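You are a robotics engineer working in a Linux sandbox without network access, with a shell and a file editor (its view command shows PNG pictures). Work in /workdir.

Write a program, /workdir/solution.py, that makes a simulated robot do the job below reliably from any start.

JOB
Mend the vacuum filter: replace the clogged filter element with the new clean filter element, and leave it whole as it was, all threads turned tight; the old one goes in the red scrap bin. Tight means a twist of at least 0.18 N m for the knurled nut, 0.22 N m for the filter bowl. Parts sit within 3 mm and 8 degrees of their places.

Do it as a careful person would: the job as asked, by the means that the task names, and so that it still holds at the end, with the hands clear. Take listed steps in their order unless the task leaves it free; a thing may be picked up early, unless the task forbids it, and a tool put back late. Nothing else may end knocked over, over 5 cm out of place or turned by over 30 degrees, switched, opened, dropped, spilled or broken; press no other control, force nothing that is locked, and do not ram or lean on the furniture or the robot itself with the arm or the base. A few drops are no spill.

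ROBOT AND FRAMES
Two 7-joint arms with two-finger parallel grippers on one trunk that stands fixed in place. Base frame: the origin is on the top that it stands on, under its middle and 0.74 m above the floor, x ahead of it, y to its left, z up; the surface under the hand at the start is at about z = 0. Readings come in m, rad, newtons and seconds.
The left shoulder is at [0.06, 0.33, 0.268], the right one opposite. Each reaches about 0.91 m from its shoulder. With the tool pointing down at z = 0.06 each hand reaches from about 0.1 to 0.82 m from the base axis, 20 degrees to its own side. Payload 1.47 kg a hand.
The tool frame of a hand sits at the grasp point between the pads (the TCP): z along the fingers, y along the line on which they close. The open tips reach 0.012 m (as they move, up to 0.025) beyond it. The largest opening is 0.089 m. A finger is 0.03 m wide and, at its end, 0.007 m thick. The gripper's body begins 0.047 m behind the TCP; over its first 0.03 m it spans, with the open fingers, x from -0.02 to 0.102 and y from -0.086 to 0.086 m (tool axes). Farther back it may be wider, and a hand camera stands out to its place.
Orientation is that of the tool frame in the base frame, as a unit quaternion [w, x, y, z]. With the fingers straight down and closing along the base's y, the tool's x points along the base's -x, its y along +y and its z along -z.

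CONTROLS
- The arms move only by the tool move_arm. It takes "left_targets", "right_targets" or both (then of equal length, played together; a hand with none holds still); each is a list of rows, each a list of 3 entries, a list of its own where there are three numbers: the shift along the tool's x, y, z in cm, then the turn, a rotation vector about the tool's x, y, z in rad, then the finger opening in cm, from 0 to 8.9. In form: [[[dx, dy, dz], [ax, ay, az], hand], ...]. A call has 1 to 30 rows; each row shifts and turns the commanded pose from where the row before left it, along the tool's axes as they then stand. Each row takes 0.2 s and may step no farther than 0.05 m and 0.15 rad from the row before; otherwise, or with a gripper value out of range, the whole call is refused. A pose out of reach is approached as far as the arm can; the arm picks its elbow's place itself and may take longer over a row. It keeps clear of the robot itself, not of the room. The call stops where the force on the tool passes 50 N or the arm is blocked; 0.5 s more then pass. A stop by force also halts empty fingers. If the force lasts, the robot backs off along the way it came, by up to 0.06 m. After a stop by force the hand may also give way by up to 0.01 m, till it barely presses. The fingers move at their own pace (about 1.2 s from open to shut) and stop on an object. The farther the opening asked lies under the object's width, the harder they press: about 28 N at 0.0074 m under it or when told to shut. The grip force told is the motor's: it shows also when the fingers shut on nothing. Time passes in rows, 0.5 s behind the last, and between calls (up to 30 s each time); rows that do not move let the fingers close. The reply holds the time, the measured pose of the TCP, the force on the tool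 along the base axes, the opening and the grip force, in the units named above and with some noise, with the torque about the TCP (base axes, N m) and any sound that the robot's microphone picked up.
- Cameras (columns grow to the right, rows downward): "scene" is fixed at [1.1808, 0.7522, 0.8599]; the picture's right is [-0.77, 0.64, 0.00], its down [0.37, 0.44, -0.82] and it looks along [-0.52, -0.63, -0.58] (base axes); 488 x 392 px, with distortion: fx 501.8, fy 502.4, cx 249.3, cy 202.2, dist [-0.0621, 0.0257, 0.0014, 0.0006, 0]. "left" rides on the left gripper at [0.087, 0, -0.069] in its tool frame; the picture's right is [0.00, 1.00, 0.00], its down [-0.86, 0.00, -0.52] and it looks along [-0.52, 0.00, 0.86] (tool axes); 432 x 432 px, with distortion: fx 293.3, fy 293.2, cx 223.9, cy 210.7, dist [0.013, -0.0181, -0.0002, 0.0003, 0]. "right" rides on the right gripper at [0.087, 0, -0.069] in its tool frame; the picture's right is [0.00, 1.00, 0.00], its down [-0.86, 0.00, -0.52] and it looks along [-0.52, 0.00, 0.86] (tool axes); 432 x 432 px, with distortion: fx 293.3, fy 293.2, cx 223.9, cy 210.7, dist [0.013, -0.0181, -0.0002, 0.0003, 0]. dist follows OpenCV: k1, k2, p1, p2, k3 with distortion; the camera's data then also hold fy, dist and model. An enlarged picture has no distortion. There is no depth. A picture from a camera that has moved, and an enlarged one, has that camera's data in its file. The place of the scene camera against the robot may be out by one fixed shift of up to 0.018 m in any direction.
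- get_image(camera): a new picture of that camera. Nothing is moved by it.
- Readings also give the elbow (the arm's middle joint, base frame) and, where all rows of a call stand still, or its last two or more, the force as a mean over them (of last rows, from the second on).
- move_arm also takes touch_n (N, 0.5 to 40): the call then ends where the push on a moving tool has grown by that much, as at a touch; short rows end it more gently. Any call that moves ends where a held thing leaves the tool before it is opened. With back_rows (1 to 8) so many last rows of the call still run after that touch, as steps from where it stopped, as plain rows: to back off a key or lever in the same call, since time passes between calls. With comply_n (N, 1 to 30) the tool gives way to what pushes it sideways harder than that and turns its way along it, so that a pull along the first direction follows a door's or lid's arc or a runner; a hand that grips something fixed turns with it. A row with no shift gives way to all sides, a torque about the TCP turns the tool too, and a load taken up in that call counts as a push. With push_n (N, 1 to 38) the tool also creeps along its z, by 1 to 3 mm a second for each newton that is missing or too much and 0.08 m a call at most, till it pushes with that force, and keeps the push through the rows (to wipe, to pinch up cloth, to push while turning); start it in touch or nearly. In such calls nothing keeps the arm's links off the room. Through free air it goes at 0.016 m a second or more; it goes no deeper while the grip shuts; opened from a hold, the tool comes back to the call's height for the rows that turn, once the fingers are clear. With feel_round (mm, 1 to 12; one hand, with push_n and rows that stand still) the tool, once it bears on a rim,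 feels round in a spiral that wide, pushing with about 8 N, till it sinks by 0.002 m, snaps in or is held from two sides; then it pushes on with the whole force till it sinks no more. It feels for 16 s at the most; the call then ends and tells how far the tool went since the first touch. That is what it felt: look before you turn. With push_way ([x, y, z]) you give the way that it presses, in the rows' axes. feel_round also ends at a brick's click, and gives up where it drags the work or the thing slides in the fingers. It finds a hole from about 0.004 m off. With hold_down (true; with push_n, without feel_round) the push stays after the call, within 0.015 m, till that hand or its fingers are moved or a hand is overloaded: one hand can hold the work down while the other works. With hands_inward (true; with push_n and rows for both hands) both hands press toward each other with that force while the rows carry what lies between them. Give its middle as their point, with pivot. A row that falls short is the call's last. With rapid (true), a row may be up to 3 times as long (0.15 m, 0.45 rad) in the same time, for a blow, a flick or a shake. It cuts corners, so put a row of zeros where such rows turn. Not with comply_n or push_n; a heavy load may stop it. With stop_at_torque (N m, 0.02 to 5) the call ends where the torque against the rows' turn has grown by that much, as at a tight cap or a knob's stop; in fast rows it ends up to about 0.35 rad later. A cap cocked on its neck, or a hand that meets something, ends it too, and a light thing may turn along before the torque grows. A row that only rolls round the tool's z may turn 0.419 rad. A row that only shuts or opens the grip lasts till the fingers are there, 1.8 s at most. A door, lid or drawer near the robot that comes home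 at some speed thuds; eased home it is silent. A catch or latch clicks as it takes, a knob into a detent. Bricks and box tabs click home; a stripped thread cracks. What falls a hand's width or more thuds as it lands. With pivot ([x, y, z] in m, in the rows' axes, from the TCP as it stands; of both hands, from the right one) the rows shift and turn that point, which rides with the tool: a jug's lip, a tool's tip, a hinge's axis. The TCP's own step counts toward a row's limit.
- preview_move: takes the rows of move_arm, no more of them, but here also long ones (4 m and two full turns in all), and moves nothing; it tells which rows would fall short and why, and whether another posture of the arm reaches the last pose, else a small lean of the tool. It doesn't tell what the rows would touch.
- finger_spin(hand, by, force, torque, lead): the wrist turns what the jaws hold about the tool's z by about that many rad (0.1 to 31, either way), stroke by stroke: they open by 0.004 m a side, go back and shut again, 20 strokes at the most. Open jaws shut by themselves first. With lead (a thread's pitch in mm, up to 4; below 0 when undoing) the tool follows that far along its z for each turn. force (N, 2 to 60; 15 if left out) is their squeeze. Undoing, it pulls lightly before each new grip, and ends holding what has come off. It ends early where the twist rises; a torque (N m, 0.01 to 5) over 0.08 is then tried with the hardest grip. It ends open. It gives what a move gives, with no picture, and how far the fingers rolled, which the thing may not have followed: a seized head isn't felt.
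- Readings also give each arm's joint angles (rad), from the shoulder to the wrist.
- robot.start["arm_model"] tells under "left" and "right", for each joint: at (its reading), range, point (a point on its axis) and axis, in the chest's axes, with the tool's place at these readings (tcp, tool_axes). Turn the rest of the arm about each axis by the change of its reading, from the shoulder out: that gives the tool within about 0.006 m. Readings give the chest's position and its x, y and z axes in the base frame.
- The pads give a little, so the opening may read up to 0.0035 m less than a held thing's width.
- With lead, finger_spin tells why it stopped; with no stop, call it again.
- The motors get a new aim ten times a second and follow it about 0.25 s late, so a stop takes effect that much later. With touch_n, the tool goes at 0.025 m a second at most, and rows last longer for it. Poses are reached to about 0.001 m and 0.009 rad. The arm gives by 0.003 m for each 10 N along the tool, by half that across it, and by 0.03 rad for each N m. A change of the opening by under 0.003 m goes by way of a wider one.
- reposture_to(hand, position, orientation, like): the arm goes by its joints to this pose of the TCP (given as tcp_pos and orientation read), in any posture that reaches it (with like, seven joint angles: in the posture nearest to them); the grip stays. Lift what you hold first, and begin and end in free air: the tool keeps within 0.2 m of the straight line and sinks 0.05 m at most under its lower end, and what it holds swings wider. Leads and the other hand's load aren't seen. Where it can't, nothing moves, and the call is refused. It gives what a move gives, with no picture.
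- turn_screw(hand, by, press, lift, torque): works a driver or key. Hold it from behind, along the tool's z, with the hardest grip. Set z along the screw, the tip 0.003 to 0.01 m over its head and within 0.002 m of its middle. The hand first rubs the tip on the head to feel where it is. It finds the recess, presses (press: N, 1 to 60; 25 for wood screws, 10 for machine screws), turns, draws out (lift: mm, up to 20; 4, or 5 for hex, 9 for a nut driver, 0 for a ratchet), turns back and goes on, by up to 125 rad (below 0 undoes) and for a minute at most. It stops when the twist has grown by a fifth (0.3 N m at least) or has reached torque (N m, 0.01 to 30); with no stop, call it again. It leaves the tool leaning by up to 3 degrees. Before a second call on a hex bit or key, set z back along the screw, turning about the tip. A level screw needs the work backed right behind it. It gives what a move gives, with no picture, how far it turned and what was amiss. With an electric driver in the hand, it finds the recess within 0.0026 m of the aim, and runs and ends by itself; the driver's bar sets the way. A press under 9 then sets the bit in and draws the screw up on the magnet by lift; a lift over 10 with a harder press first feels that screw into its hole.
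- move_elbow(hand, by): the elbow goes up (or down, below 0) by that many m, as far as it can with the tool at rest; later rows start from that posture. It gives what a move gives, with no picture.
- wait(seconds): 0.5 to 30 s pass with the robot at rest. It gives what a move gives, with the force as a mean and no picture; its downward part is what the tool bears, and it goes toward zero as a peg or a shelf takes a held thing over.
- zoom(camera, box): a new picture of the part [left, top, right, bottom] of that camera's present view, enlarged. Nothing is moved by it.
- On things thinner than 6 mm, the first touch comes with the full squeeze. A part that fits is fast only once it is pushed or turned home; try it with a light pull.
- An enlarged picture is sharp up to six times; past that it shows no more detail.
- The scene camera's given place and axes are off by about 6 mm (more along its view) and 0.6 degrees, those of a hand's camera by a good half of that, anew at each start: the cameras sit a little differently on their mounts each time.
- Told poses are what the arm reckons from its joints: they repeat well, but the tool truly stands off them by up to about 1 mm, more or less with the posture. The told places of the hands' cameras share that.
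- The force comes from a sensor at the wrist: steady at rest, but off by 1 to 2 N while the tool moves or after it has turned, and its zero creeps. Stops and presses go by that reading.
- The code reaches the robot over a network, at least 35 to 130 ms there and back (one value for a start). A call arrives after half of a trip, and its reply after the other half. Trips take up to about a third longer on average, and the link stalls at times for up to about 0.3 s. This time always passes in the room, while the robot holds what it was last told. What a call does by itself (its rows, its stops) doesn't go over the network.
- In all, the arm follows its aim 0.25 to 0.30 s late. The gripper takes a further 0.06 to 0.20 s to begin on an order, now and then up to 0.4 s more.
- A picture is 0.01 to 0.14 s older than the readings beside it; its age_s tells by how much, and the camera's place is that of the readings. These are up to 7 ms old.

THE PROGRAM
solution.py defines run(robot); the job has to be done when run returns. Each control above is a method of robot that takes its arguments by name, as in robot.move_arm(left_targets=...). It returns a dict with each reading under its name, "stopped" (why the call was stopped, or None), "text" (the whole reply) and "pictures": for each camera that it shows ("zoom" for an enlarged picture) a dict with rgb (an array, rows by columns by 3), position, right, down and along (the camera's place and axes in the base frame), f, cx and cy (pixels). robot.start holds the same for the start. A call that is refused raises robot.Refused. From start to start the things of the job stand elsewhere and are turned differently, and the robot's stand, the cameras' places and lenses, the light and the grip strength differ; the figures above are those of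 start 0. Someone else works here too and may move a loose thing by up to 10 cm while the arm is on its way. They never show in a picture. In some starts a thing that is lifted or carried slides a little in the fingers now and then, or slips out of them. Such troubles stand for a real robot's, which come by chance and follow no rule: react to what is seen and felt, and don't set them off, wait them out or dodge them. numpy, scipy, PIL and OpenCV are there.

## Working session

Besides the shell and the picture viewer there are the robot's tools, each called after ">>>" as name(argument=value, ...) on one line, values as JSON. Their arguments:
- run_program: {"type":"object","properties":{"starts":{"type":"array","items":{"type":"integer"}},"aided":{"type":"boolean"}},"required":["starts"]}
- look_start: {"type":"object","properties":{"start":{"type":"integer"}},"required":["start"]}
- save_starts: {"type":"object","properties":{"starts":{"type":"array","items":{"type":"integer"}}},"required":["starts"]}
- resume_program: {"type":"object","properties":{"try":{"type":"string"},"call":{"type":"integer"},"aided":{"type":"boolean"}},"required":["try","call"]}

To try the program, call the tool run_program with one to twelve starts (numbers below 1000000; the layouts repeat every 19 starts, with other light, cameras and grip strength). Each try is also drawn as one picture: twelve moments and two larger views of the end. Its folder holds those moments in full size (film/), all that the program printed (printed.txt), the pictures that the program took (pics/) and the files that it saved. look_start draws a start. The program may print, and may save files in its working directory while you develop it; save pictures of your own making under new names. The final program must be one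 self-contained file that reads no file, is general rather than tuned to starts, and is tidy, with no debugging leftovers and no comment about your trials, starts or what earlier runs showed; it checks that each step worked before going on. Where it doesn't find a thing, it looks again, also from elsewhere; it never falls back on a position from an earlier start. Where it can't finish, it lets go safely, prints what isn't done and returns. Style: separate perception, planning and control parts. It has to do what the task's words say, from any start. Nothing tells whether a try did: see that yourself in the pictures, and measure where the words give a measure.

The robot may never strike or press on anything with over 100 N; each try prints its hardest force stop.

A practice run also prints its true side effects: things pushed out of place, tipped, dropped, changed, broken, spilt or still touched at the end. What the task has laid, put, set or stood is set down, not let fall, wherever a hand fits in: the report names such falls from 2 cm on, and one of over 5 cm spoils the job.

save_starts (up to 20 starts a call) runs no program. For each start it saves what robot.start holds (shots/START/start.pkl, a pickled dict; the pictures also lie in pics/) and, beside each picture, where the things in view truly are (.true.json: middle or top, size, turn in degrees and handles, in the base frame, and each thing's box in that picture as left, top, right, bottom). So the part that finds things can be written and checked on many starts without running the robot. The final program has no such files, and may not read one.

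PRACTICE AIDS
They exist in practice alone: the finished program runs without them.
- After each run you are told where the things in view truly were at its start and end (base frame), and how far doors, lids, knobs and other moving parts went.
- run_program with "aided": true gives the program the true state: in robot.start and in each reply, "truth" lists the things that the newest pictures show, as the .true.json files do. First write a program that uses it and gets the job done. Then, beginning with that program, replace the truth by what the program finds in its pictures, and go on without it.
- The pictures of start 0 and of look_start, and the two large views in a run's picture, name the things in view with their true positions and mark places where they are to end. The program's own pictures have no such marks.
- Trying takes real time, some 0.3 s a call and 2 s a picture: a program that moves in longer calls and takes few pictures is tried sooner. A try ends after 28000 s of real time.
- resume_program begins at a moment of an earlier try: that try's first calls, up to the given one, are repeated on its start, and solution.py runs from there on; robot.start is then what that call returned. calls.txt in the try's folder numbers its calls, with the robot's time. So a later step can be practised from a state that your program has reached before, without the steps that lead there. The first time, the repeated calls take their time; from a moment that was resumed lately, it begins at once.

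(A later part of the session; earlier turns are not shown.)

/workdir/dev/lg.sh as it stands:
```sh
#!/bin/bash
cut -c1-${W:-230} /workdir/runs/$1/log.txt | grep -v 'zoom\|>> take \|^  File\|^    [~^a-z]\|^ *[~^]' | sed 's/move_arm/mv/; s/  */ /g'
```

View /workdir/runs/021_start133/film.png

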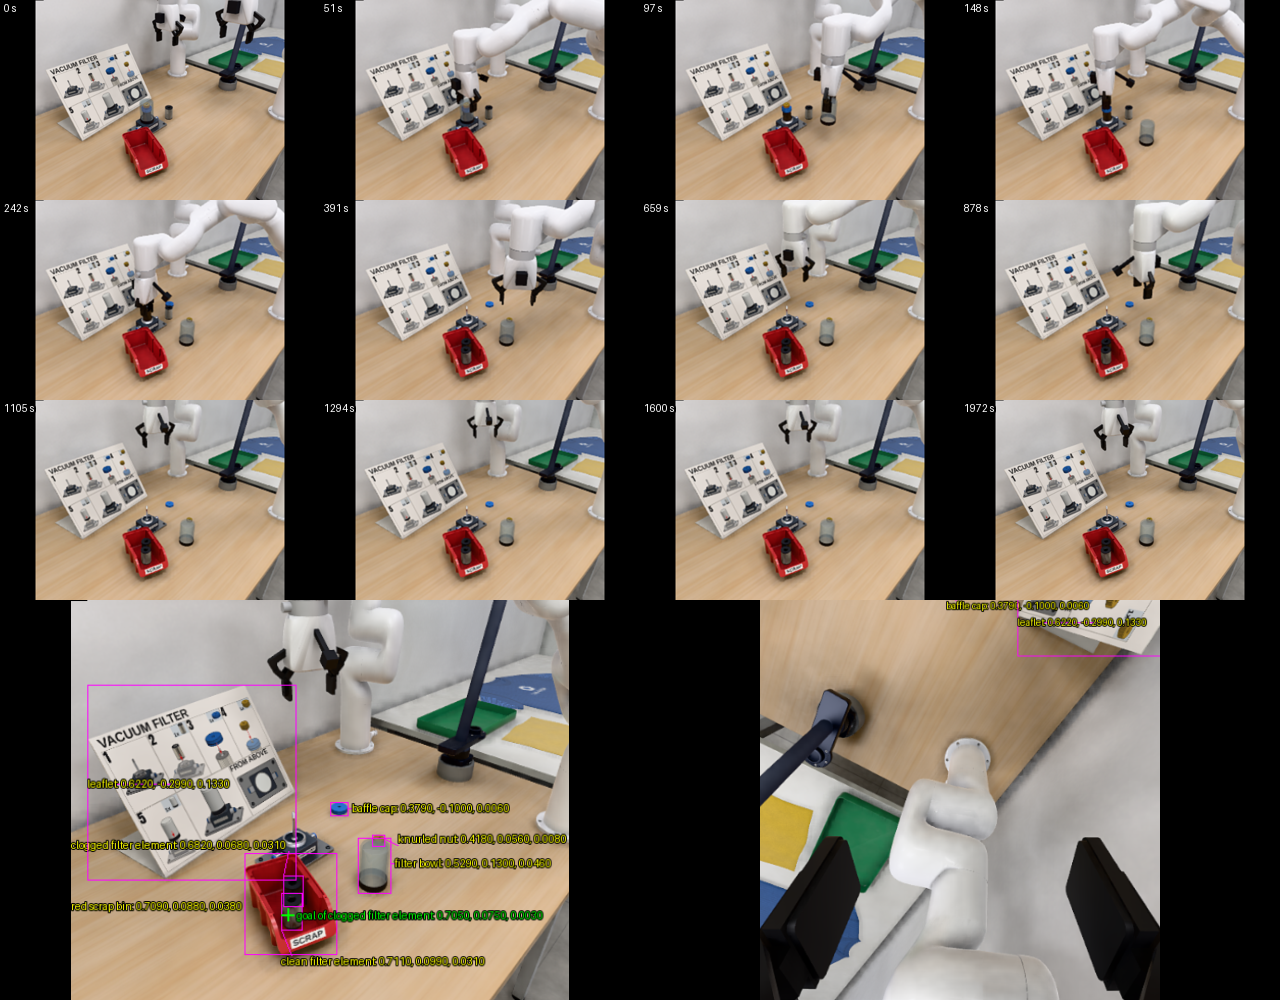

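```bash
cd /workdir && sed -n '44,53p;210,262p' /tmp/l.txt | cut -c1-220; grep -n 'T clean\|T leaf' /tmp/l.txt | head -20
```

```text
>> find_spare []
 = suspects [[.,.,.,.]] [[ 0.4557 -0.0319 0.05 ],[ 0.4157 -0.2199 0.01 ],[ 0.5597 -0.1999 0.01 ],[ 0.4477 -0.2119 0.01 ]] 1.4s
>> locate [clean element,[[ 0.4557 -0.0319 0.05 ],[ 0.4157 -0.2199 0.01 ],[ 0.5597 -0.1999 0.01 ],[ 0.4477 -0.2119 0.01 ]]]
>> examine [clean element,[ 0.4557 -0.0319 0.05 ]]
 29 39.6 l mv 4 [456.3 -29.9 209.9] F [0.0, 0.3, 0.2] Tz 0.0 gap 0.0888 0.0 q [ 1. 0.2 -0.3 1.8 0.1 1.1 2. ] el -0.02 
 31 42.4 l mv 6 [455.3 -29.7 209.6] F [0.0, 0.3, 0.0] Tz 0.0 gap 0.0888 0.0 q [ 0.8 0.2 -0.1 1.8 0. 1.1 -0. ] el -0.01 
 33 44.5 l mv 6 [455.2 -29.9 209.7] F [-0.2, 0.1, -0.2] Tz 0.02 gap 0.0888 0.1 q [ 0.6 0.2 0.1 1.8 -0. 1.1 -2.1] el 0.01 
 = fit_anyhow [clean element] [0.8918,Lie[458.5 -30.7 0. ][0. 0. 1.]] 0.9s
 = examine [clean element] [0.8918,Lie[458.5 -30.7 0. ][0. 0. 1.]] 1.3s
>> remove [filter bowl]
>> scrap []
>> plan_scrapping []
 = reachable [[0.0158,Pose[701.9 69.6 61. ],-0.16,0.00]] [0.0158,Pose[701.9 69.6 61. ],-0.16,0.00] 0.4s
 = plan_scrapping [] [left,0.0000] 2.1s
>> take_off [clogged element,0.0000]
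 = reachable [[0.0248,Pose[579.7 -39.9 100. ],1.78,0.00]] [0.0248,Pose[579.7 -39.9 100. ],1.78,0.00] 0.3s
 143 236.7 l mv 7 [579.7 -39.9 152. ] F [-0.2, 0.1, 0.1] Tz 0.01 gap 0.0532 0.0 q [ 0.9 0.7 -0.5 1.3 0.3 1.2 2.2] el -0.05 
 = fit_on_stud [clogged element] [0.8080,Lie[579.6 -40.5 41.4][0. 0. 1.]] 0.1s
 145 239.8 l mv 11 {'touch_n': 6} [579.4 -39.9 98.8] F [0.3, 0.0, 0.3] Tz 0.0 gap 0.0532 0.0 q [ 0.9 0.8 -0.4 1.4 0.3 1.1 2.2] el -0.05 
 146 241.7 l mv 1 [579.9 -39.8 100.1] F [0.5, 0.3, 2.5] Tz 0.01 gap 0.0331 27.9 q [ 0.9 0.8 -0.4 1.4 0.3 1.1 2.2] el -0.05 
 = grip Lie[-0.2 -0. 58.7][ 0. -0. -1.]
 147 243.3 l mv 4 [579.8 -40.1 186.2] F [0.1, -0.1, -0.2] Tz 0.0 gap 0.0324 27.4 q [ 0.9 0.7 -0.5 1.3 0.3 1.3 2.2] el -0.05 
 T clogged filter element [0.58, -0.04, 0.162] tilt 0 yaw 177.0 [0.134, 0.19]
>> fetch [clogged element,left,0.0000]
>> put_in_bin []
 = reachable [[0.0163,Pose[702. 69.6 61.7],-0.16,0.00]] [0.0163,Pose[702. 69.6 61.7],-0.16,0.00] 0.4s
 149 248.8 l mv 17 [702.2 69.7 159.7] F [0.2, 0.5, 0.3] Tz 0.0 gap 0.0241 0.0 q [ 0.5 0.9 -0.1 0.9 0.1 1.4 0.2] el -0.01 {'heard': 'thud'}
 T clogged filter element [0.682, 0.068, 0.031] tilt 0 yaw 61.0 [0.003, 0.059]
!! put_in_bin Lost('the clogged element slipped out of the fingers')
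>> locate [clogged element]
 150 252.8 l mv 14 [619.4 114.8 310.3] F [0.4, 0.0, -0.2] Tz 0.0 gap 0.0888 0.0 q [ 0.7 0.5 -0.5 1.2 0.2 1.5 2. ] el -0.04 
 151 get_image {'camera': 'left'}
 152 254.9 l mv 6 [619.8 114.9 310.8] F [0.0, 0.3, 0.1] Tz 0.01 gap 0.0888 0.2 q [ 0.5 0.5 -0.2 1.2 0.1 1.5 -0. ] el -0.01 
 153 get_image {'camera': 'left'}
 154 257.1 l mv 6 [619.9 115.4 310.1] F [0.0, -0.4, -0.3] Tz -0.01 gap 0.0888 0.1 q [ 0.3 0.5 0.1 1.2 -0. 1.5 -2.1] el 0.01 
 155 get_image {'camera': 'left'}
 = suspects [[.,.,.]] [[ 0.4382 -0.0503 0.01 ],[0.5462 0.0057 0.05 ],[ 0.4822 -0.0143 0.05 ],[ 0.6422 -0.0583 0.03 ]] 0.6s
>> examine [clogged element,[ 0.4382 -0.0503 0.01 ]]
 156 260.6 l mv 7 [440.1 -50. 169.6] F [0.1, 0.0, 0.3] Tz 0.0 gap 0.0888 0.0 q [ 0.5 0.3 0.3 1.9 -0.1 1. -2. ] el 0.02 
 158 262.7 l mv 6 [440.4 -49.9 170.4] F [0.0, 0.1, 0.2] Tz -0.01 gap 0.0888 0.2 q [ 0.8 0.3 0. 1.9 -0. 1. 0. ] el 0.0 
 160 264.9 l mv 6 [440. -50.3 170. ] F [0.2, 0.2, 0.4] Tz 0.0 gap 0.0888 0.1 q [ 1. 0.3 -0.2 1.9 0.1 1. 2.1] el -0.01 
 = fit_anyhow [clogged element] [0.9387,Lie[458.3 -30.7 -0. ][-0. 0. 1.]] 1.2s
 = examine [clogged element] [0.9387,Lie[458.3 -30.7 -0. ][-0. 0. 1.]] 2.3s
>> scrap []
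>> plan_scrapping []
 = reachable [[0.0158,Pose[701.9 69.6 61. ],-0.16,0.00]] [0.0158,Pose[701.9 69.6 61. ],-0.16,0.00] 0.5s
 = plan_scrapping [] [left,0.0000] 2.6s
>> fetch [clogged element,left,0.0000]
>> pick_up [clogged element,left,0.0000]
 = reachable [[0.0045,Pose[458.3 -30.7 58. ],1.36,0.00]] [0.0045,Pose[458.3 -30.7 58. ],1.36,0.00] 0.1s
 = reachable [[0.0045,Pose[458.3 -30.7 58. ],1.36,0.00]] [0.0045,Pose[458.3 -30.7 58. ],1.36,0.00] 0.1s
 165 270.6 l mv 2 [458.1 -30.2 125.1] F [0.2, 0.1, 0.2] Tz 0.01 gap 0.0528 0.1 q [ 0.9 0.3 -0.2 1.9 0.1 0.9 2. ] el -0.02 
 = fit_near [clogged element] [0.8715,Lie[458.3 -30.5 -0. ][0. 0. 1.]] 0.2s
 167 271.7 l mv 1 [458. -30.3 125. ] F [0.1, 0.3, -0.1] Tz 0.01 gap 0.0528 0.1 q [ 0.9 0.3 -0.2 1.9 0.1 0.9 2. ] el -0.02 
 168 275.2 l mv 14 {'touch_n': 4} [458.6 -30.1 57.3] F [0.4, 0.0, 0.2] Tz 0.0 gap 0.0528 0.1 q [ 0.9 0.5 -0.2 2. 0.1 0.7 2. ] el -0.02 
 = fit_near [clogged element] [0.8613,Lie[458.7 -30.7 -0. ][0. 0. 1.]] 0.2s
 170 276.9 l mv 1 [458.6 -30.2 57.7] F [0.2, 0.2, 0.1] Tz 0.01 gap 0.0335 24.8 q [ 0.9 0.5 -0.2 2. 0.1 0.7 2. ] el -0.03 
 T clean filter element [0.458, -0.031, 0.028] tilt 0 yaw 105.0 [0.0, 0.056]
 = grip Lie[-0.3 0. 57.7][-0. -0. -1.]
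 171 278.4 l mv 4 [457.6 -29.6 157.2] F [-0.1, 0.0, -0.6] Tz 0.0 gap 0.0335 24.7 q [ 1. 0.3 -0.2 1.9 0.1 1. 2. ] el -0.02 
 T clean filter element [0.457, -0.03, 0.128] tilt 0 yaw 105.0 [0.1, 0.156]
>> put_in_bin []
 T clean filter element [0.458, -0.03, 0.128] tilt 0 yaw 105.0 [0.1, 0.156]
3: T clean filter element [0.459, -0.031, 0.028] tilt 0 yaw 105.0 [0.0, 0.056]
8: T leaflet [0.621, -0.278, 0.133] tilt 0 yaw -173.0 [0.0, 0.265]
257: T clean filter element [0.458, -0.031, 0.028] tilt 0 yaw 105.0 [0.0, 0.056]
260: T clean filter element [0.457, -0.03, 0.128] tilt 0 yaw 105.0 [0.1, 0.156]
262: T clean filter element [0.458, -0.03, 0.128] tilt 0 yaw 105.0 [0.1, 0.156]
265: T clean filter element [0.702, 0.069, 0.128] tilt 0 yaw 17.0 [0.1, 0.156]
267: T clean filter element [0.701, 0.069, 0.128] tilt 0 yaw 17.0 [0.099, 0.156]
272: T clean filter element [0.702, 0.069, 0.087] tilt 1 yaw 17.0 [0.058, 0.115]
275: T clean filter element [0.701, 0.07, 0.129] tilt 1 yaw 17.0 [0.1, 0.157]
278: T clean filter element [0.701, 0.069, 0.129] tilt 1 yaw 17.0 [0.101, 0.157]
281: T clean filter element [0.704, 0.079, 0.129] tilt 1 yaw -143.0 [0.1, 0.157]
283: T clean filter element [0.704, 0.078, 0.129] tilt 1 yaw -143.0 [0.1, 0.157]
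288: T clean filter element [0.704, 0.078, 0.087] tilt 0 yaw -143.0 [0.059, 0.115]
291: T clean filter element [0.703, 0.079, 0.129] tilt 0 yaw -143.0 [0.101, 0.158]
296: T clean filter element [0.705, 0.078, 0.129] tilt 0 yaw -18.0 [0.101, 0.157]
298: T clean filter element [0.705, 0.078, 0.128] tilt 0 yaw -18.0 [0.1, 0.156]
299: T clean filter element [0.705, 0.078, 0.129] tilt 0 yaw -18.0 [0.101, 0.157]
304: T clean filter element [0.705, 0.078, 0.087] tilt 0 yaw -18.0 [0.059, 0.115]
307: T clean filter element [0.705, 0.078, 0.128] tilt 0 yaw -18.0 [0.1, 0.156]
310: T clean filter element [0.705, 0.078, 0.129] tilt 0 yaw -18.0 [0.101, 0.157]
```

```bash
cd /workdir && grep 'fit_anyhow' /tmp/l.txt | cut -c1-150 | awk '{print}' | head -50; sed -n '452,474p' /tmp/l.txt | cut -c1-220
```

```text
 = fit_anyhow [clean element] [0.8918,Lie[458.5 -30.7 0. ][0. 0. 1.]] 0.9s
 = fit_anyhow [clogged element] [0.9387,Lie[458.3 -30.7 -0. ][-0. 0. 1.]] 1.2s
 = fit_anyhow [clean element] [0.3032,Lie[508.7 102.9 28.1][0.81 0.51 0.29]] 16.4s
 = fit_anyhow [clean element] [0.3893,Lie[ 400. -224.8 17. ][ 0.99 0.13 -0. ]] 14.4s
 = fit_anyhow [clean element] [0.2368,Lie[535.2 142.9 -0. ][ 0. -0. 1.]] 17.5s
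 = fit_anyhow [clean element] [0.2148,Lie[667.3 15.8 17.1][-0.76 -0.65 0. ]] 6.6s
 = fit_anyhow [clean element] [0.4137,Lie[ 400.7 -236. 17. ][0.97 0.13 0.23]] 12.2s
 = fit_anyhow [clean element] [0.2967,Lie[509.5 103.6 26.2][0.8 0.49 0.33]] 16.4s
 = fit_anyhow [clean element] [0.2326,Lie[534.8 142.8 -0. ][-0. -0. 1.]] 17.1s
 = fit_anyhow [clean element] [0.2205,Lie[632.1 -13.5 56. ][ 0. 0. -1.]] 6.3s
 = fit_anyhow [clean element] [0.4664,Lie[ 614. -194.3 17. ][-0.99 -0.12 -0. ]] 17.7s
 = fit_anyhow [clean element] [0.2688,Lie[566.8 368.3 24. ][-0.01 0.87 0.49]] 15.0s
 = fit_anyhow [clean element] [0.5191,Lie[ 506.8 -223.5 24.3][0.99 0.14 0.05]] 5.9s
 = fit_anyhow [clean element] [0.2236,Lie[530.6 143.7 -0. ][-0. -0. 1.]] 11.8s
 = fit_anyhow [clean element] [0.3910,Lie[ 401.6 -232. 17.1][0.99 0.13 0. ]] 5.3s
 = fit_anyhow [clean element] [0.4736,Lie[ 533.7 -194.1 19.1][ 0.13 -0.97 0.21]] 6.0s
 = fit_anyhow [clean element] [0.2248,Lie[483. 85.6 52.4][0.61 0.63 0.49]] 14.1s
 = fit_anyhow [clean element] [0.2783,Lie[511.6 -72.6 17.1][0.93 0.36 0. ]] 13.8s
 = fit_anyhow [clean element] [0.3879,Lie[ 401.5 -232.1 17. ][0.99 0.13 0. ]] 7.0s
 = fit_anyhow [clean element] [0.4882,Lie[ 534.6 -193.6 19.6][ 0.13 -0.97 0.21]] 6.0s
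 = fit_anyhow [clean element] [0.2228,Lie[477.3 92.5 50.6][0.7 0.52 0.49]] 14.7s
 = fit_anyhow [clean element] [0.2881,Lie[515.3 -79. 17.1][ 0.84 0.54 -0. ]] 15.4s
 = fit_anyhow [clean element] [0.3968,Lie[ 401.6 -232. 17.1][ 0.99 0.13 -0. ]] 5.6s
 = fit_anyhow [clean element] [0.3225,Lie[ 396.3 -232.6 17.1][ 0.99 0.13 -0. ]] 16.9s
 = fit_anyhow [clean element] [0.5121,Lie[ 507.7 -231.3 19.8][0.98 0.16 0.09]] 6.7s
 = fit_anyhow [clean element] [0.3246,Lie[509.4 102.4 30. ][0.8 0.53 0.29]] 18.1s
 = fit_anyhow [clean element] [0.3725,Lie[ 400.3 -243. 17.1][0.99 0.15 0. ]] 7.5s
 = fit_anyhow [clean element] [0.4697,Lie[ 532.1 -203.2 15.3][ 0.15 -0.96 0.23]] 6.4s
 = fit_anyhow [clean element] [0.2319,Lie[477.1 92.8 50.7][0.71 0.52 0.48]] 20.2s
 = fit_anyhow [clean element] [0.3281,Lie[515.7 -61.9 20.9][0.81 0.21 0.55]] 19.1s
 = fit_anyhow [clean element] [0.3769,Lie[ 400.4 -242.9 17.1][0.99 0.15 0. ]] 6.7s
 = fit_anyhow [clean element] [0.4772,Lie[ 531.5 -202.4 17.8][ 0.15 -0.96 0.24]] 6.4s
 = fit_anyhow [clean element] [0.2382,Lie[477.7 92.5 49.7][0.7 0.53 0.49]] 17.5s
 = fit_anyhow [clean element] [0.3379,Lie[511.3 -69.8 17.5][0.93 0.35 0.1 ]] 14.5s
 = fit_anyhow [clean element] [0.3800,Lie[ 400.2 -243.2 17.1][ 0.99 0.15 -0. ]] 6.5s
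 = fit_anyhow [clean element] [0.3443,Lie[ 394.9 -243.3 17.1][ 0.99 0.15 -0. ]] 17.4s
 = fit_anyhow [clean element] [0.5180,Lie[ 505.6 -239.8 22.5][0.98 0.19 0.09]] 4.4s
 = fit_anyhow [clean element] [0.2556,Lie[510.3 97.2 17. ][ 0.75 0.66 -0. ]] 14.1s
 = fit_anyhow [clean element] [0.3723,Lie[ 430.5 -251.1 15.3][ 0.15 -0.93 0.33]] 4.3s
 = fit_anyhow [clean element] [0.4009,Lie[ 485. -224. 15.2][ 0.18 -0.95 0.25]] 4.0s
 = fit_anyhow [clean element] [0.3007,Lie[552.8 111.9 17. ][-0.96 0.29 -0. ]] 9.9s
 = fit_anyhow [clean element] [0.2843,Lie[510.2 -64.4 17. ][0.95 0.32 0. ]] 16.6s
 = fit_anyhow [clean element] [0.3946,Lie[ 399.7 -269. 15. ][0.95 0.18 0.24]] 4.4s
 = fit_anyhow [clean element] [0.4349,Lie[ 468.3 -226.4 17.1][ 0.18 -0.95 0.25]] 4.4s
 = fit_anyhow [clean element] [0.3015,Lie[553. 111.9 17. ][-0.96 0.3 -0. ]] 14.4s
 = fit_anyhow [clean element] [0.3471,Lie[512.8 -74.1 16.1][0.89 0.45 0.03]] 13.9s
 = fit_anyhow [clean element] [0.4859,Lie[ 531. -213.7 17.6][ 0.17 -0.96 0.22]] 5.4s
 = fit_anyhow [clean element] [0.2739,Lie[ 410.9 -233.9 40.3][ 0.8 -0.35 0.49]] 16.9s
 = fit_anyhow [clean element] [0.3256,Lie[ 428.4 -235.2 17. ][ 0.18 -0.98 0. ]] 7.3s
 = fit_anyhow [clean element] [0.3502,Lie[ 520.3 -250.8 17.1][-0.98 -0.18 0. ]] 5.1s
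>> examine [clean element,[0.5177 0.1684 0.03 ]]
 300 582.1 l mv 7 [520.1 170.5 189.4] F [-0.3, -0.2, 0.3] Tz 0.01 gap 0.0888 0.0 q [ 0.9 0.1 -0.6 2. 0.1 1. 2. ] el -0.02 
 302 584.1 l mv 6 [519.8 170.2 189.6] F [0.0, -0.3, 0.3] Tz 0.01 gap 0.0888 0.1 q [ 0.9 0.1 -0.6 2. 0.1 1. -0.1] el -0.01 
 304 586.3 l mv 6 [520.1 169.7 190.2] F [-0.6, -0.3, 0.2] Tz 0.0 gap 0.0888 0.0 q [ 0.7 0.1 -0.4 2. 0. 1. -2.1] el -0.01 
 = fit_anyhow [clean element] [0.2236,Lie[530.6 143.7 -0. ][-0. -0. 1.]] 11.8s
 = examine [clean element] [0.2236,Lie[530.6 143.7 -0. ][-0. -0. 1.]] 12.7s
>> install [clean element]
>> fetch [clean element,left,0.0000]
>> pick_up [clean element,left,0.0000]
 = reachable [[-0.0575,Pose[ 522.8 -221.3 40.7],-3.00,-0.45]] [-0.0575,Pose[ 522.8 -221.3 40.7],-3.00,-0.45] 0.5s
 = reachable [[-0.0575,Pose[ 522.8 -221.3 40.7],-3.00,-0.45]] [-0.0575,Pose[ 522.8 -221.3 40.7],-3.00,-0.45] 0.5s
 308 603.1 l mv 11 [ 523.7 -222.4 141.7] F [-0.3, -0.4, 0.0] Tz 0.01 gap 0.0528 0.0 q [ 1.1 0.8 -0.2 1.2 -0.3 1. -1.9] el -0.05 {'stopped': '11 (left hand): the force on the tool passed its limit at 50 N (the readin
 T leaflet [0.621, -0.279, 0.133] tilt 0 yaw -173.0 [0.0, 0.265]
!! pick_up Trouble('the left arm did not get where it was sent')
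>> install [clean element]
>> fetch [clean element,left,0.0000]
>> pick_up [clean element,left,0.0000]
 = reachable [[-0.0575,Pose[ 522.8 -221.3 40.7],-3.00,-0.45]] [-0.0575,Pose[ 522.8 -221.3 40.7],-3.00,-0.45] 0.0s
 = reachable [[-0.0575,Pose[ 522.8 -221.3 40.7],-3.00,-0.45]] [-0.0575,Pose[ 522.8 -221.3 40.7],-3.00,-0.45] 0.0s
 311 605.1 l mv 5 [ 522.5 -220.2 128.5] F [-0.8, 0.9, 1.5] Tz -0.06 gap 0.0528 0.1 q [ 1.1 0.8 -0.2 1.2 -0.3 0.9 -1.8] el -0.05 {'stops so far': '1, the hardest at 50 N'}
 T leaflet [0.621, -0.283, 0.133] tilt 0 yaw -173.0 [0.0, 0.265]
 = fit_near [clean element] [0.3234,Lie[ 529.7 -217.8 19.7][0.99 0.12 0.05]] 0.2s
!! pick_up Lost('the clean element is not where it was')
```

```bash
cd /workdir && dev/lg.sh 021_start136 > /tmp/l.txt; n=$(grep -n '!!' /tmp/l.txt | head -1 | cut -d: -f1); grep -n 'T baffle' /tmp/l.txt | cut -c1-120; sed -n "$((n-45)),$((n+22))p" /tmp/l.txt | cut -c1-200
```

```text
4: T baffle cap [0.29, -0.07, 0.1] tilt 0 yaw -90.0 [0.094, 0.106]
194: T baffle cap [0.29, -0.07, 0.134] tilt 0 yaw -89.0 [0.127, 0.14]
196: T baffle cap [0.29, -0.07, 0.133] tilt 0 yaw -89.0 [0.127, 0.14]
199: T baffle cap [0.21, 0.051, 0.107] tilt 0 yaw -69.0 [0.101, 0.113]
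200: T baffle cap [0.209, 0.05, 0.107] tilt 0 yaw -69.0 [0.101, 0.113]
205: T baffle cap [0.21, 0.051, 0.006] tilt 0 yaw -69.0 [0.0, 0.012]
314: T baffle cap [0.286, 0.073, 0.006] tilt 0 yaw -69.0 [0.0, 0.012]
346: T baffle cap [0.286, 0.073, 0.106] tilt 0 yaw -69.0 [0.1, 0.112]
348: T baffle cap [0.287, 0.073, 0.106] tilt 0 yaw -69.0 [0.1, 0.112]
351: T baffle cap [0.289, -0.069, 0.133] tilt 0 yaw -81.0 [0.127, 0.139]
355: T baffle cap [0.289, -0.07, 0.125] tilt 0 yaw -81.0 [0.119, 0.131]
357: T baffle cap [0.29, -0.069, 0.111] tilt 0 yaw -81.0 [0.105, 0.118]
358: T baffle cap [0.29, -0.069, 0.112] tilt 0 yaw -81.0 [0.105, 0.118]
362: T baffle cap [0.29, -0.07, 0.1] tilt 0 yaw -81.0 [0.094, 0.106]
 = reachable [[0.0250,Pose[148.2 -98.3 58. ],3.31,0.00]] [0.0250,Pose[148.2 -98.3 58. ],3.31,0.00] 0.2s
 = reachable [[0.0250,Pose[148.2 -98.3 58. ],3.31,0.00]] [0.0250,Pose[148.2 -98.3 58. ],3.31,0.00] 0.2s
 182 313.7 r mv 6 [148.8 -98.4 125.2] F [1.5, 1.0, -1.8] Tz 0.04 gap 0.0528 0.2 q [ 1.5 -0.7 -0.3 2.9 -0.3 0.9 -1.9] el -0.06 
 183 314.9 r move_elbow 0 {'hand': 'right', 'by': 0.2} [148.8 -98.5 125. ] F [1.8, 1.4, -1.2] Tz 0.04 gap 0.0528 0.1 q [ 1.3 -0.7 -0.1 2.9 -0.1 0.9 -2. ] el -0.02 
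 = fit_near [clean element] [0.8888,Lie[148.2 -99. -0. ][-0. -0. 1.]] 0.2s
 185 316.3 r mv 2 [148. -98.6 125. ] F [1.3, 1.4, -1.4] Tz 0.04 gap 0.0528 0.1 q [ 1.3 -0.7 -0.1 2.9 -0.1 0.9 -2. ] el -0.02 
 186 319.8 r mv 14 {'touch_n': 4} [147.6 -98.7 57.7] F [0.0, -0.3, 0.1] Tz 0.0 gap 0.0528 0.1 q [ 1.3 -0.4 -0.2 3. -0.1 0.6 -2. ] el -0.02 
 = fit_near [clean element] [0.7301,Lie[148.1 -98.9 -0. ][-0. -0. 1.]] 0.2s
 188 321.7 r mv 1 [147.5 -98.7 57.7] F [0.1, -0.1, 0.3] Tz 0.0 gap 0.0332 22.8 q [ 1.3 -0.4 -0.2 3. -0.1 0.6 -2. ] el -0.02 
 T clean filter element [0.149, -0.099, 0.028] tilt 0 yaw -98.0 [0.0, 0.056]
 = grip Lie[-0.3 -0. 57.7][-0. -0. -1.]
 189 323.4 r mv 4 [147.6 -99.6 157.3] F [0.0, 0.1, 0.0] Tz 0.0 gap 0.0332 23.0 q [ 1.3 -0.8 -0.1 2.9 -0.1 1. -2. ] el -0.03 
 T clean filter element [0.149, -0.1, 0.128] tilt 0 yaw -98.0 [0.099, 0.156]
>> put_on []
 T clean filter element [0.149, -0.099, 0.128] tilt 0 yaw -98.0 [0.1, 0.156]
 = reachable [[0.0248,Pose[289. -68.9 99.7],2.95,0.00]] [0.0248,Pose[289. -68.9 99.7],2.95,0.00] 0.3s
 191 326.4 r mv 8 [289. -68.7 184.1] F [-0.5, -0.1, 0.1] Tz 0.0 gap 0.0332 22.9 q [ 1.2 -0.4 -0.3 2.5 -0.1 1. -2. ] el -0.03 
 T clean filter element [0.29, -0.07, 0.155] tilt 0 yaw -119.0 [0.127, 0.183]
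 = fit_held [clean element] [0.7240,Lie[290.1 -69. 125.2][0. 0. 1.]] 0.3s
 = grip Lie[-1. -0. 58.9][-0. -0. -1.]
 193 327.7 r mv 1 [288. -68.8 177.5] F [0.0, -0.3, 0.3] Tz 0.0 gap 0.0332 23.0 q [ 1.2 -0.4 -0.3 2.5 -0.1 1. -2. ] el -0.03 
 T clean filter element [0.289, -0.07, 0.148] tilt 0 yaw -119.0 [0.12, 0.176]
 194 331.7 r mv 17 {'touch_n': 7} [288.6 -68.4 105.6] F [0.0, 0.0, -0.1] Tz 0.01 gap 0.0332 22.7 q [ 1.2 -0.2 -0.3 2.6 -0.1 0.7 -2. ] el -0.02 {'stopped': '17 (right hand): touch'}
 T clean filter element [0.29, -0.069, 0.076] tilt 0 yaw -119.0 [0.048, 0.104]
 = fit_held [clean element] [0.6870,Lie[291.4 -69. 45.7][0. 0. 1.]] 0.3s
 = grip Lie[-2.8 0. 59.9][-0. -0. -1.]
 196 350.1 r mv 1 {'push_n': 8, 'feel_round': 4} [290.9 -69.5 98.4] F [-0.4, -1.5, 10.0] Tz -0.02 gap 0.0328 22.8 q [ 1.1 -0.2 -0.3 2.7 -0.1 0.7 -2. ] el -0.02 {'the right tool': [0.0024, -0.001, -0.0
 T clean filter element [0.291, -0.07, 0.07] tilt 2 yaw -117.0 [0.042, 0.099]
 = fit_held [clean element] [0.7146,Lie[292.9 -69.8 40.1][-0. -0. 1.]] 0.3s
 = grip Lie[-1.8 -0. 58.4][-0. -0. -1.]
 198 352.5 r mv 1 [289.8 -70.9 94.1] F [0.0, -0.3, 0.4] Tz 0.0 gap 0.0528 0.0 q [ 1.1 -0.2 -0.3 2.7 -0.1 0.7 -2. ] el -0.02 
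 T clean filter element [0.29, -0.07, 0.07] tilt 0 yaw -117.0 [0.042, 0.098]
 199 353.8 r mv 3 [290.2 -71. 148. ] F [-0.2, 0.0, 0.3] Tz -0.01 gap 0.0528 0.1 q [ 1.1 -0.3 -0.3 2.6 -0.1 0.9 -2. ] el -0.02 
 = fit_on_stud [clean element] [0.8147,Lie[289.8 -69.4 41.1][-0. -0. 1.]] 0.2s
>> install [baffle cap]
>> fetch [baffle cap,right,0.0000]
>> pick_up [baffle cap,right,0.0000]
 = reachable [[0.0247,Pose[209.4 51. 26.5],3.30,0.00]] [0.0247,Pose[209.4 51. 26.5],3.30,0.00] 0.2s
 = reachable [[0.0247,Pose[209.4 51. 26.5],3.30,0.00]] [0.0247,Pose[209.4 51. 26.5],3.30,0.00] 0.2s
 203 357.6 r mv 7 [209.2 51.4 125. ] F [0.1, 0.2, -0.3] Tz 0.0 gap 0.06 0.0 q [ 1.3 -0. -0.1 2.4 -0. 0.8 -2.1] el -0.0 
 = fit_near [baffle cap] [0.9250,Lie[209.2 51.8 -0. ][ 0. -0. 1.]] 0.2s
 205 358.8 r mv 1 [209.1 51.9 124.8] F [0.0, -0.1, 0.1] Tz 0.01 gap 0.06 0.0 q [ 1.3 -0. -0.1 2.4 -0. 0.8 -2.1] el -0.0 
 206 363.5 r mv 20 {'touch_n': 4} [208.8 51.4 27. ] F [-0.2, 0.2, -0.1] Tz 0.0 gap 0.06 0.1 q [ 1.3 0.2 -0.1 2.5 0. 0.5 -2.1] el 0.0 
 T baffle cap [0.286, 0.073, 0.006] tilt 0 yaw -69.0 [0.0, 0.012]
 = fit_near [baffle cap] [0.0556,Lie[209.2 58.1 0. ][-0. -0. 1.]] 0.2s
!! pick_up Lost('the baffle cap is not where it was')
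 208 365.3 r mv 4 [209.6 51.1 124.7] F [-0.2, 0.2, -0.4] Tz 0.0 gap 0.06 0.1 q [ 1.2 -0. -0.1 2.4 -0. 0.8 -2.1] el -0.0 
>> locate [baffle cap]
 209 367.2 r mv 5 [210.6 50.1 309.9] F [0.3, 0.7, -0.8] Tz 0.0 gap 0.0888 0.0 q [ 1.3 -0.2 -0.1 2.1 -0. 1.3 -2.1] el -0.01 
 210 get_image {'camera': 'right'}
 211 369.4 r mv 6 [210.9 51. 310. ] F [-1.6, 0.0, 0.7] Tz -0.04 gap 0.0888 0.1 q [ 1.1 -0.2 0.1 2.1 0. 1.3 -0. ] el 0.0 
 212 get_image {'camera': 'right'}
 213 371.6 r mv 6 [211. 50.7 309.9] F [-1.5, -0.8, 1.5] Tz -0.04 gap 0.0888 0.0 q [ 0.8 -0.2 0.3 2. 0.1 1.3 2. ] el 0.02 
 214 get_image {'camera': 'right'}
 = suspects [[.,.,.]] [[0.2848 0.0754 0.01 ],[0.2568 0.0634 0.05 ],[ 0.3008 -0.0126 0.01 ]] 0.8s
>> examine [baffle cap,[0.2848 0.0754 0.01 ]]
 215 374.4 r mv 4 [285.4 74.9 169.9] F [-1.0, -0.1, 1.5] Tz -0.04 gap 0.0888 0.1 q [ 0.8 0.1 0.3 2.2 -0. 0.9 2.1] el -0.0 
 217 376.7 r mv 6 [285.3 75. 169.8] F [-1.3, -1.2, 1.0] Tz -0.04 gap 0.0888 0.1 q [ 0.7 0.1 0.4 2.2 -0. 0.9 0. ] el -0.0 
 219 379.0 r mv 6 [285.2 75. 169.9] F [-0.3, 0.4, -0.2] Tz 0.0 gap 0.0888 0.1 q [ 0.6 0.1 0.4 2.2 -0. 0.9 -2.1] el -0.01 
 = fit_anyhow [baffle cap] [0.9130,Lie[285.2 73.9 0. ][ 0. -0. 1.]] 1.1s
 = examine [baffle cap] [0.9130,Lie[285.2 73.9 0. ][ 0. -0. 1.]] 2.0s
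>> install [baffle cap]
>> fetch [baffle cap,right,0.0000]
>> pick_up [baffle cap,right,0.0000]
 = reachable [[0.0178,Pose[285.2 73.9 26.5],-0.74,0.00]] [0.0178,Pose[285.2 73.9 26.5],-0.74,0.00] 0.5s
 = reachable [[0.0178,Pose[285.2 73.9 26.5],-0.74,0.00]] [0.0178,Pose[285.2 73.9 26.5],-0.74,0.00] 0.5s
 223 388.4 r mv 27 [284.6 75. 123.5] F [-2.0, -1.0, 1.5] Tz -0.04 gap 0.06 0.0 q [ 0.9 0.1 0.2 2.2 -0. 0.8 1.8] el -0.01 
 = fit_near [baffle cap] [0.9576,Lie[285. 74. 0.][ 0. -0. 1.]] 0.2s
```

```bash
cd /workdir && dev/lg.sh 021_start121 > /tmp/l.txt; grep -n 'T leaf' /tmp/l.txt; head -125 /tmp/l.txt | grep -v get_image | cut -c1-170
```

```text
8: T leaflet [0.39, 0.2, 0.133] tilt 0 yaw -96.0 [0.0, 0.265]
72: T leaflet [0.442, 0.188, 0.133] tilt 0 yaw -87.0 [0.0, 0.265]
75: T leaflet [0.461, 0.18, 0.133] tilt 0 yaw -83.0 [0.0, 0.265]
>> survey []
 1 1.0 l mv 2 [417.7 476.7 316.9] F [0.6, 1.6, 0.9] Tz 0.0 gap 0.0888 0.0 q [-0.9 -0.4 0.5 2.1 0.2 1.4 2. ] el -0.05 
 T clean filter element [0.031, -0.082, 0.028] tilt 0 yaw 27.0 [0.0, 0.056]
 T baffle cap [0.14, 0.08, 0.1] tilt 0 yaw -90.0 [0.094, 0.106]
 T knurled nut [0.14, 0.08, 0.114] tilt 0 yaw -90.0 [0.106, 0.122]
 T filter bowl [0.14, 0.08, 0.088] tilt 0 yaw -90.0 [0.042, 0.134]
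 T clogged filter element [0.14, 0.08, 0.07] tilt 0 yaw -90.0 [0.042, 0.098]
 T leaflet [0.39, 0.2, 0.133] tilt 0 yaw -96.0 [0.0, 0.265]
 3 3.0 l mv 6 [417.4 477.5 316.8] F [2.3, 5.0, 2.2] Tz -0.02 gap 0.0888 0.0 q [-0.6 -0.3 0.2 2.1 0.1 1.4 -0.1] el -0.02 
 5 5.0 l mv 6 [417.4 477.6 316.5] F [1.7, 3.2, 1.5] Tz -0.01 gap 0.0888 0.1 q [-0.4 -0.3 -0. 2.1 -0. 1.4 -2.1] el 0.0 
 7 6.5 r mv 4 [ 433.6 -330.4 356.5] F [-0.7, -0.1, 0.4] Tz 0.0 gap 0.0888 0.0 q [-1.5 -0.9 0.9 2. 0.7 1.8 1.4] el 0.21 
 9 8.5 r mv 6 [ 433.8 -329.5 356.4] F [-1.7, -0.3, 0.6] Tz 0.0 gap 0.0888 0.0 q [-1. -0.5 0.8 2. 0.4 1.5 -0.4] el 0.12 
 11 10.4 r mv 6 [ 434. -330.3 356.8] F [-0.7, -0.1, 0.5] Tz -0.01 gap 0.0888 0.1 q [-0.6 -0.4 0.5 2. 0.2 1.5 -2.3] el 0.06 
 = find_filter [] [] 0.7s
 = find_bin [] [[0.05 0.186 0. ],5.5152] 1.4s
 13 17.2 l mv 18 [263.2 414. 630.4] F [2.6, 5.1, 2.0] Tz -0.02 gap 0.0888 0.1 q [-0.7 -0.2 0.2 0.9 0.1 2.4 -0.1] el -0.01 
 14 19.6 r mv 8 [444.9 0.6 309.9] F [0.1, -0.4, -0.2] Tz 0.01 gap 0.0888 0.1 q [-0.2 0.2 1. 1.7 -0.2 1.4 -2. ] el -0.03 
 16 21.6 r mv 6 [444.8 0.4 310.1] F [-1.3, -0.2, 0.6] Tz 0.0 gap 0.0888 0.0 q [-0. 0.1 0.8 1.7 -0.1 1.4 0.1] el -0.02 
 18 23.8 r mv 6 [445.2 -0. 310.4] F [-1.1, -0.1, 0.7] Tz -0.01 gap 0.0888 0.0 q [ 0.1 0.1 0.6 1.7 -0.1 1.4 2.2] el -0.02 
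 = find_filter [] [[0.315 0.05 0. ],[0.435 0.005 0. ],[0.39 0.05 0. ]] 0.4s
 = fit_near [knurled nut] [0.1076,Lie[455.9 21.5 105.1][0. 0. 1.]] 0.2s
!! survey Trouble('the filter is not in sight')
>> survey []
 21 27.3 r mv 10 [ 420. -330.6 329.4] F [-1.3, -0.4, 1.0] Tz -0.01 gap 0.0888 0.1 q [-0.1 -0.4 0.1 2.1 0. 1.4 -0. ] el 0.01 
 22 29.2 r mv 6 [ 420.5 -329.9 330.4] F [-0.9, -0.2, 0.2] Tz 0.0 gap 0.0888 0.0 q [ 0.3 -0.4 -0.2 2.1 -0.1 1.4 -2. ] el -0.03 
 24 31.2 r mv 6 [ 420.4 -329.9 330.1] F [-1.4, -0.1, 0.9] Tz 0.0 gap 0.0888 0.0 q [-0.1 -0.4 0.1 2.1 0. 1.4 -0. ] el 0.01 
 26 33.1 r mv 6 [ 420.3 -329.9 330. ] F [-0.5, -0.2, 0.3] Tz 0.0 gap 0.0888 0.1 q [-0.5 -0.4 0.4 2.1 0.2 1.4 2. ] el 0.05 
 = find_filter [] [[0.315 0.05 0. ],[0.43 0.01 0. ],[0.39 0.055 0. ]] 1.0s
 = find_bin [] [[0.052 0.188 0. ],5.5152] 1.8s
 28 39.0 r mv 9 [314.6 50.4 310.8] F [-1.2, 0.0, 0.6] Tz 0.0 gap 0.0888 0.0 q [-0.1 -0.2 1. 1.9 0.1 1.3 2. ] el 0.03 
 T red scrap bin [0.008, 0.199, 0.038] tilt 0 yaw -82.0 [0.0, 0.075]
 30 41.1 r mv 6 [315.4 50. 310.2] F [-1.2, -0.3, 0.6] Tz 0.0 gap 0.0888 0.1 q [ 0.1 -0.1 0.8 1.9 0.1 1.3 -0.1] el 0.02 
 32 43.1 r mv 6 [315.7 49.8 310.1] F [0.0, 0.1, -0.1] Tz 0.0 gap 0.0888 0.1 q [ 0.3 -0.1 0.7 1.9 0.1 1.3 -2.2] el 0.02 
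 = find_filter [] [[0.14 0.075 0. ],[0.16 0.05 0. ],[ 0.52 -0.025 0. ]] 0.4s
 = fit_near [knurled nut] [0.0208,Lie[179.6 66.2 105.8][-0. -0. 1.]] 0.2s
 = find_bin [] [[0.012 0.192 0. ],4.8171] 1.4s
 35 47.1 r mv 3 [429.9 9.4 310.4] F [0.1, 0.3, 0.2] Tz 0.0 gap 0.0888 0.0 q [ 0.2 0.1 0.6 1.7 -0.1 1.4 -2.1] el -0.01 
 37 49.2 r mv 6 [430.4 9.6 310.2] F [-1.3, -0.2, 0.5] Tz -0.01 gap 0.0888 0.1 q [ 0.3 0.1 0.5 1.7 -0. 1.4 0. ] el -0.01 
 39 51.3 r mv 6 [430.3 9.4 310.9] F [-0.7, 0.2, 0.7] Tz -0.01 gap 0.0888 0.0 q [ 0.4 0.1 0.4 1.7 -0. 1.4 2.1] el -0.01 
 = find_filter [] [[0.395 0.05 0. ],[0.44 0.005 0. ],[0.32 0.055 0. ]] 0.3s
 = fit_near [knurled nut] [0.0911,Lie[451.7 20.4 106.2][ 0. -0. 1.]] 0.2s
 = find_bin [] [[0.012 0.192 0. ],4.8171] 2.3s
 42 55.8 r mv 2 [390. 54.2 310. ] F [-1.1, 0.0, 0.4] Tz 0.0 gap 0.0888 0.1 q [ 0.4 0.1 0.4 1.7 -0. 1.4 2.1] el -0.01 
 44 57.9 r mv 6 [389.8 54.5 310.3] F [-1.2, -0.1, 0.5] Tz 0.0 gap 0.0888 0.1 q [ 0.4 0.1 0.5 1.7 -0.1 1.4 0. ] el -0.01 
 46 60.0 r mv 6 [390.3 54.5 310.4] F [0.0, 0.2, 0.0] Tz 0.0 gap 0.0888 0.0 q [ 0.2 0.1 0.8 1.7 -0.1 1.4 -2. ] el -0.02 
 = find_filter [] [[0.14 0.075 0. ],[0.41 0.035 0. ],[0.16 0.05 0. ]] 0.4s
 = fit_near [knurled nut] [0.5212,Lie[410.4 49.2 106. ][-0. 0. 1.]] 0.2s
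 = find_bin [] [[0.012 0.192 0. ],4.8171] 2.7s
>> calibrate []
 49 65.5 r mv 4 [409.8 49.1 164.5] F [-0.3, 0.3, 0.2] Tz 0.0 gap 0.0888 0.1 q [ 0.2 0.3 0.7 2. -0.2 1. -2. ] el -0.04 
 T leaflet [0.442, 0.188, 0.133] tilt 0 yaw -87.0 [0.0, 0.265]
 = fit_near [knurled nut] [0.2010,Lie[429.4 50.2 98.9][ 0. -0. 1.]] 0.2s
 51 67.6 r mv 6 [410.7 49. 164.8] F [-1.0, 0.0, 0.6] Tz 0.0 gap 0.0888 0.1 q [ 0.4 0.2 0.4 2. -0.1 1. 0.1] el -0.02 
 T leaflet [0.461, 0.18, 0.133] tilt 0 yaw -83.0 [0.0, 0.265]
 = fit_near [knurled nut] [0.1757,Lie[432.9 66.8 110.6][0. 0. 1.]] 0.2s
 53 69.8 r mv 6 [410.4 49.1 164.6] F [-1.2, -0.1, 0.6] Tz 0.0 gap 0.0888 0.2 q [ 0.6 0.2 0.2 2. -0.1 1. 2.1] el -0.01 
 = fit_near [knurled nut] [0.1874,Lie[421.4 30. 111. ][ 0. -0. 1.]] 0.2s
 55 71.1 r mv 2 [410.8 48.6 164.4] F [-1.2, -0.1, 0.2] Tz 0.0 gap 0.0888 0.2 q [ 0.7 0.2 0.2 2. -0. 1. 2.6] el -0.01 
 = fit_near [knurled nut] [0.2207,Lie[393. 46.9 107.8][-0. -0. 1.]] 0.2s
 57 73.1 r mv 4 [411.2 48.9 164.7] F [-1.4, -0.1, 0.5] Tz -0.01 gap 0.0888 0.1 q [ 0.5 0.2 0.3 2. -0.1 1. 1.1] el -0.02 
 = fit_near [knurled nut] [0.1381,Lie[430.3 70.5 104.7][-0. -0. 1.]] 0.3s
 59 75.1 r mv 5 [410.5 49.4 164.8] F [-0.8, 0.2, 0.3] Tz 0.0 gap 0.0888 0.2 q [ 0.3 0.2 0.5 2. -0.2 1. -0.9] el -0.03 
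 = fit_near [knurled nut] [0.2135,Lie[410.1 44.3 104.3][0. 0. 1.]] 0.2s
 = calibrate [] False 1.5s
 = stud [0.4104 0.0492 0. ] [0. 0. 0.]
!! survey Trouble('the filter is not in sight')
 61 76.3 r mv 1 [410.3 49.2 173.3] F [-0.7, -0.1, 0.3] Tz 0.0 gap 0.0888 0.0 q [ 0.3 0.2 0.5 1.9 -0.1 1. -0.9] el -0.03 
>> survey []
 62 79.7 r mv 13 [ 420.5 -330.7 330.5] F [-1.4, 0.0, 0.4] Tz -0.01 gap 0.0888 0.0 q [-0.2 -0.4 0.2 2.1 0.1 1.4 -0.1] el 0.02 
 63 81.5 r mv 6 [ 420.6 -330.5 330.4] F [-0.8, 0.1, 0.2] Tz 0.0 gap 0.0888 0.0 q [ 0.2 -0.4 -0.1 2.1 -0.1 1.4 -2.1] el -0.02 
 65 83.5 r mv 6 [ 420.7 -330. 330.6] F [-1.5, -0.1, 0.6] Tz -0.01 gap 0.0888 0.1 q [-0.2 -0.4 0.2 2.1 0.1 1.4 -0.1] el 0.02 
 67 85.5 r mv 6 [ 420.5 -330.2 330.5] F [-0.5, 0.0, 0.2] Tz 0.0 gap 0.0888 0.1 q [-0.6 -0.5 0.5 2.1 0.2 1.4 1.9] el 0.07 
 = find_filter [] [[0.14 0.075 0. ],[0.16 0.05 0. ],[0.155 0.105 0. ]] 2.5s
 = find_bin [] [[0.012 0.192 0. ],4.8171] 2.8s
 69 94.6 r mv 11 [144.2 75.2 310.8] F [-1.5, 0.1, 0.2] Tz 0.0 gap 0.0888 0.1 q [-0. -0.6 1.1 2. 0.5 1.5 1.6] el 0.15 
 70 96.4 r move_elbow 0 {'hand': 'right', 'by': 0.2} [144.9 73.9 310.8] F [-1.5, -0.3, 0.5] Tz -0.01 gap 0.0888 0.1 q [ 1. -0.2 0.3 2. 0.1 1.3 2. ] el 0.02 
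 72 98.6 r mv 7 [145.2 75.5 309.9] F [-1.3, -0.2, 0.5] Tz -0.01 gap 0.0888 0.1 q [ 1.1 -0.2 0.2 2. 0. 1.3 -0. ] el 0.01 
 74 100.6 r mv 6 [145.3 75.4 309.8] F [0.3, 0.3, -0.4] Tz 0.0 gap 0.0888 0.2 q [ 1.4 -0.2 -0. 2. 0. 1.3 -2.1] el -0.0 
 = find_filter [] [[0.14 0.08 0. ],[ 0.025 -0.005 0. ],[-0.05 -0.015 0. ]] 0.4s
 = fit_near [knurled nut] [0.8612,Lie[138.9 79.2 111.8][0. 0. 1.]] 0.2s
 = find_bin [] [[0.01 0.192 0. ],4.8869] 2.7s
>> calibrate []
 77 106.2 r mv 4 [138.9 80. 163.5] F [0.4, 0.0, 0.0] Tz 0.01 gap 0.0888 0.1 q [ 1.4 -0.1 0. 2.3 0. 0.9 -2.1] el 0.0 
 = fit_near [knurled nut] [0.8174,Lie[138.9 79.3 110.6][ 0. -0. 1.]] 0.2s
 79 108.4 r mv 6 [138.4 80.3 165.1] F [-1.3, -0.2, 0.2] Tz 0.0 gap 0.0888 0.0 q [ 1.2 -0.1 0.2 2.3 0. 0.9 -0. ] el 0.0 
 = fit_near [knurled nut] [0.8690,Lie[140.5 79.4 110.6][-0. -0. 1.]] 0.3s
 81 110.7 r mv 6 [138.6 80.3 164.6] F [-1.4, -0.2, 0.5] Tz 0.0 gap 0.0888 0.0 q [ 1.2 -0.1 0.2 2.3 0. 0.9 2.1] el 0.0 
 = fit_near [knurled nut] [0.8376,Lie[139.7 78.1 110.5][0. 0. 1.]] 0.3s
 = calibrate [] True 0.9s
 = stud [0.1397 0.0789 0. ] [-0.0006 -0.0006 0.0046]
>> find_spare []
 = suspects [[.,.,.,.]] [[ 0.0357 -0.0891 0.01 ],[0.2877 0.0109 0.01 ],[ 0.0437 -0.0011 0.01 ],[-0.0083 0.0349 0.01 ]] 4.4s
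>> locate [clean element,[[ 0.0357 -0.0891 0.01 ],[0.2877 0.0109 0.01 ],[ 0.0437 -0.0011 0.01 ],[-0.0083 0.0349 0.01 ]]]
>> examine [clean element,[ 0.0357 -0.0891 0.01 ]]
 83 117.6 r mv 6 [149.6 -59.2 309.8] F [-1.4, 0.4, 0.3] Tz -0.01 gap 0.0888 0.1 q [ 1.2 -0.7 0.1 2.4 0. 1.4 2.1] el 0.02 
 85 119.4 r mv 5 [149.4 -59.2 309.4] F [-1.1, -0.1, 0.5] Tz -0.01 gap 0.0888 0.1 q [ 1.6 -0.7 -0.3 2.4 -0.2 1.4 0.5] el -0.07 
 86 120.6 r move_elbow 0 {'hand': 'right', 'by': 0.2} [149.7 -59.4 309.5] F [-1.3, -0.2, 0.3] Tz 0.0 gap 0.0888 0.0 q [ 1.4 -0.7 -0.1 2.4 -0.1 1.4 0.4] el -0.02 
 88 122.4 r mv 5 [150. -59.8 310.3] F [-0.5, 0.2, 0.0] Tz 0.0 gap 0.0888 0.1 q [ 1.8 -0.7 -0.4 2.4 -0.2 1.5 -0.9] el -0.1 
```

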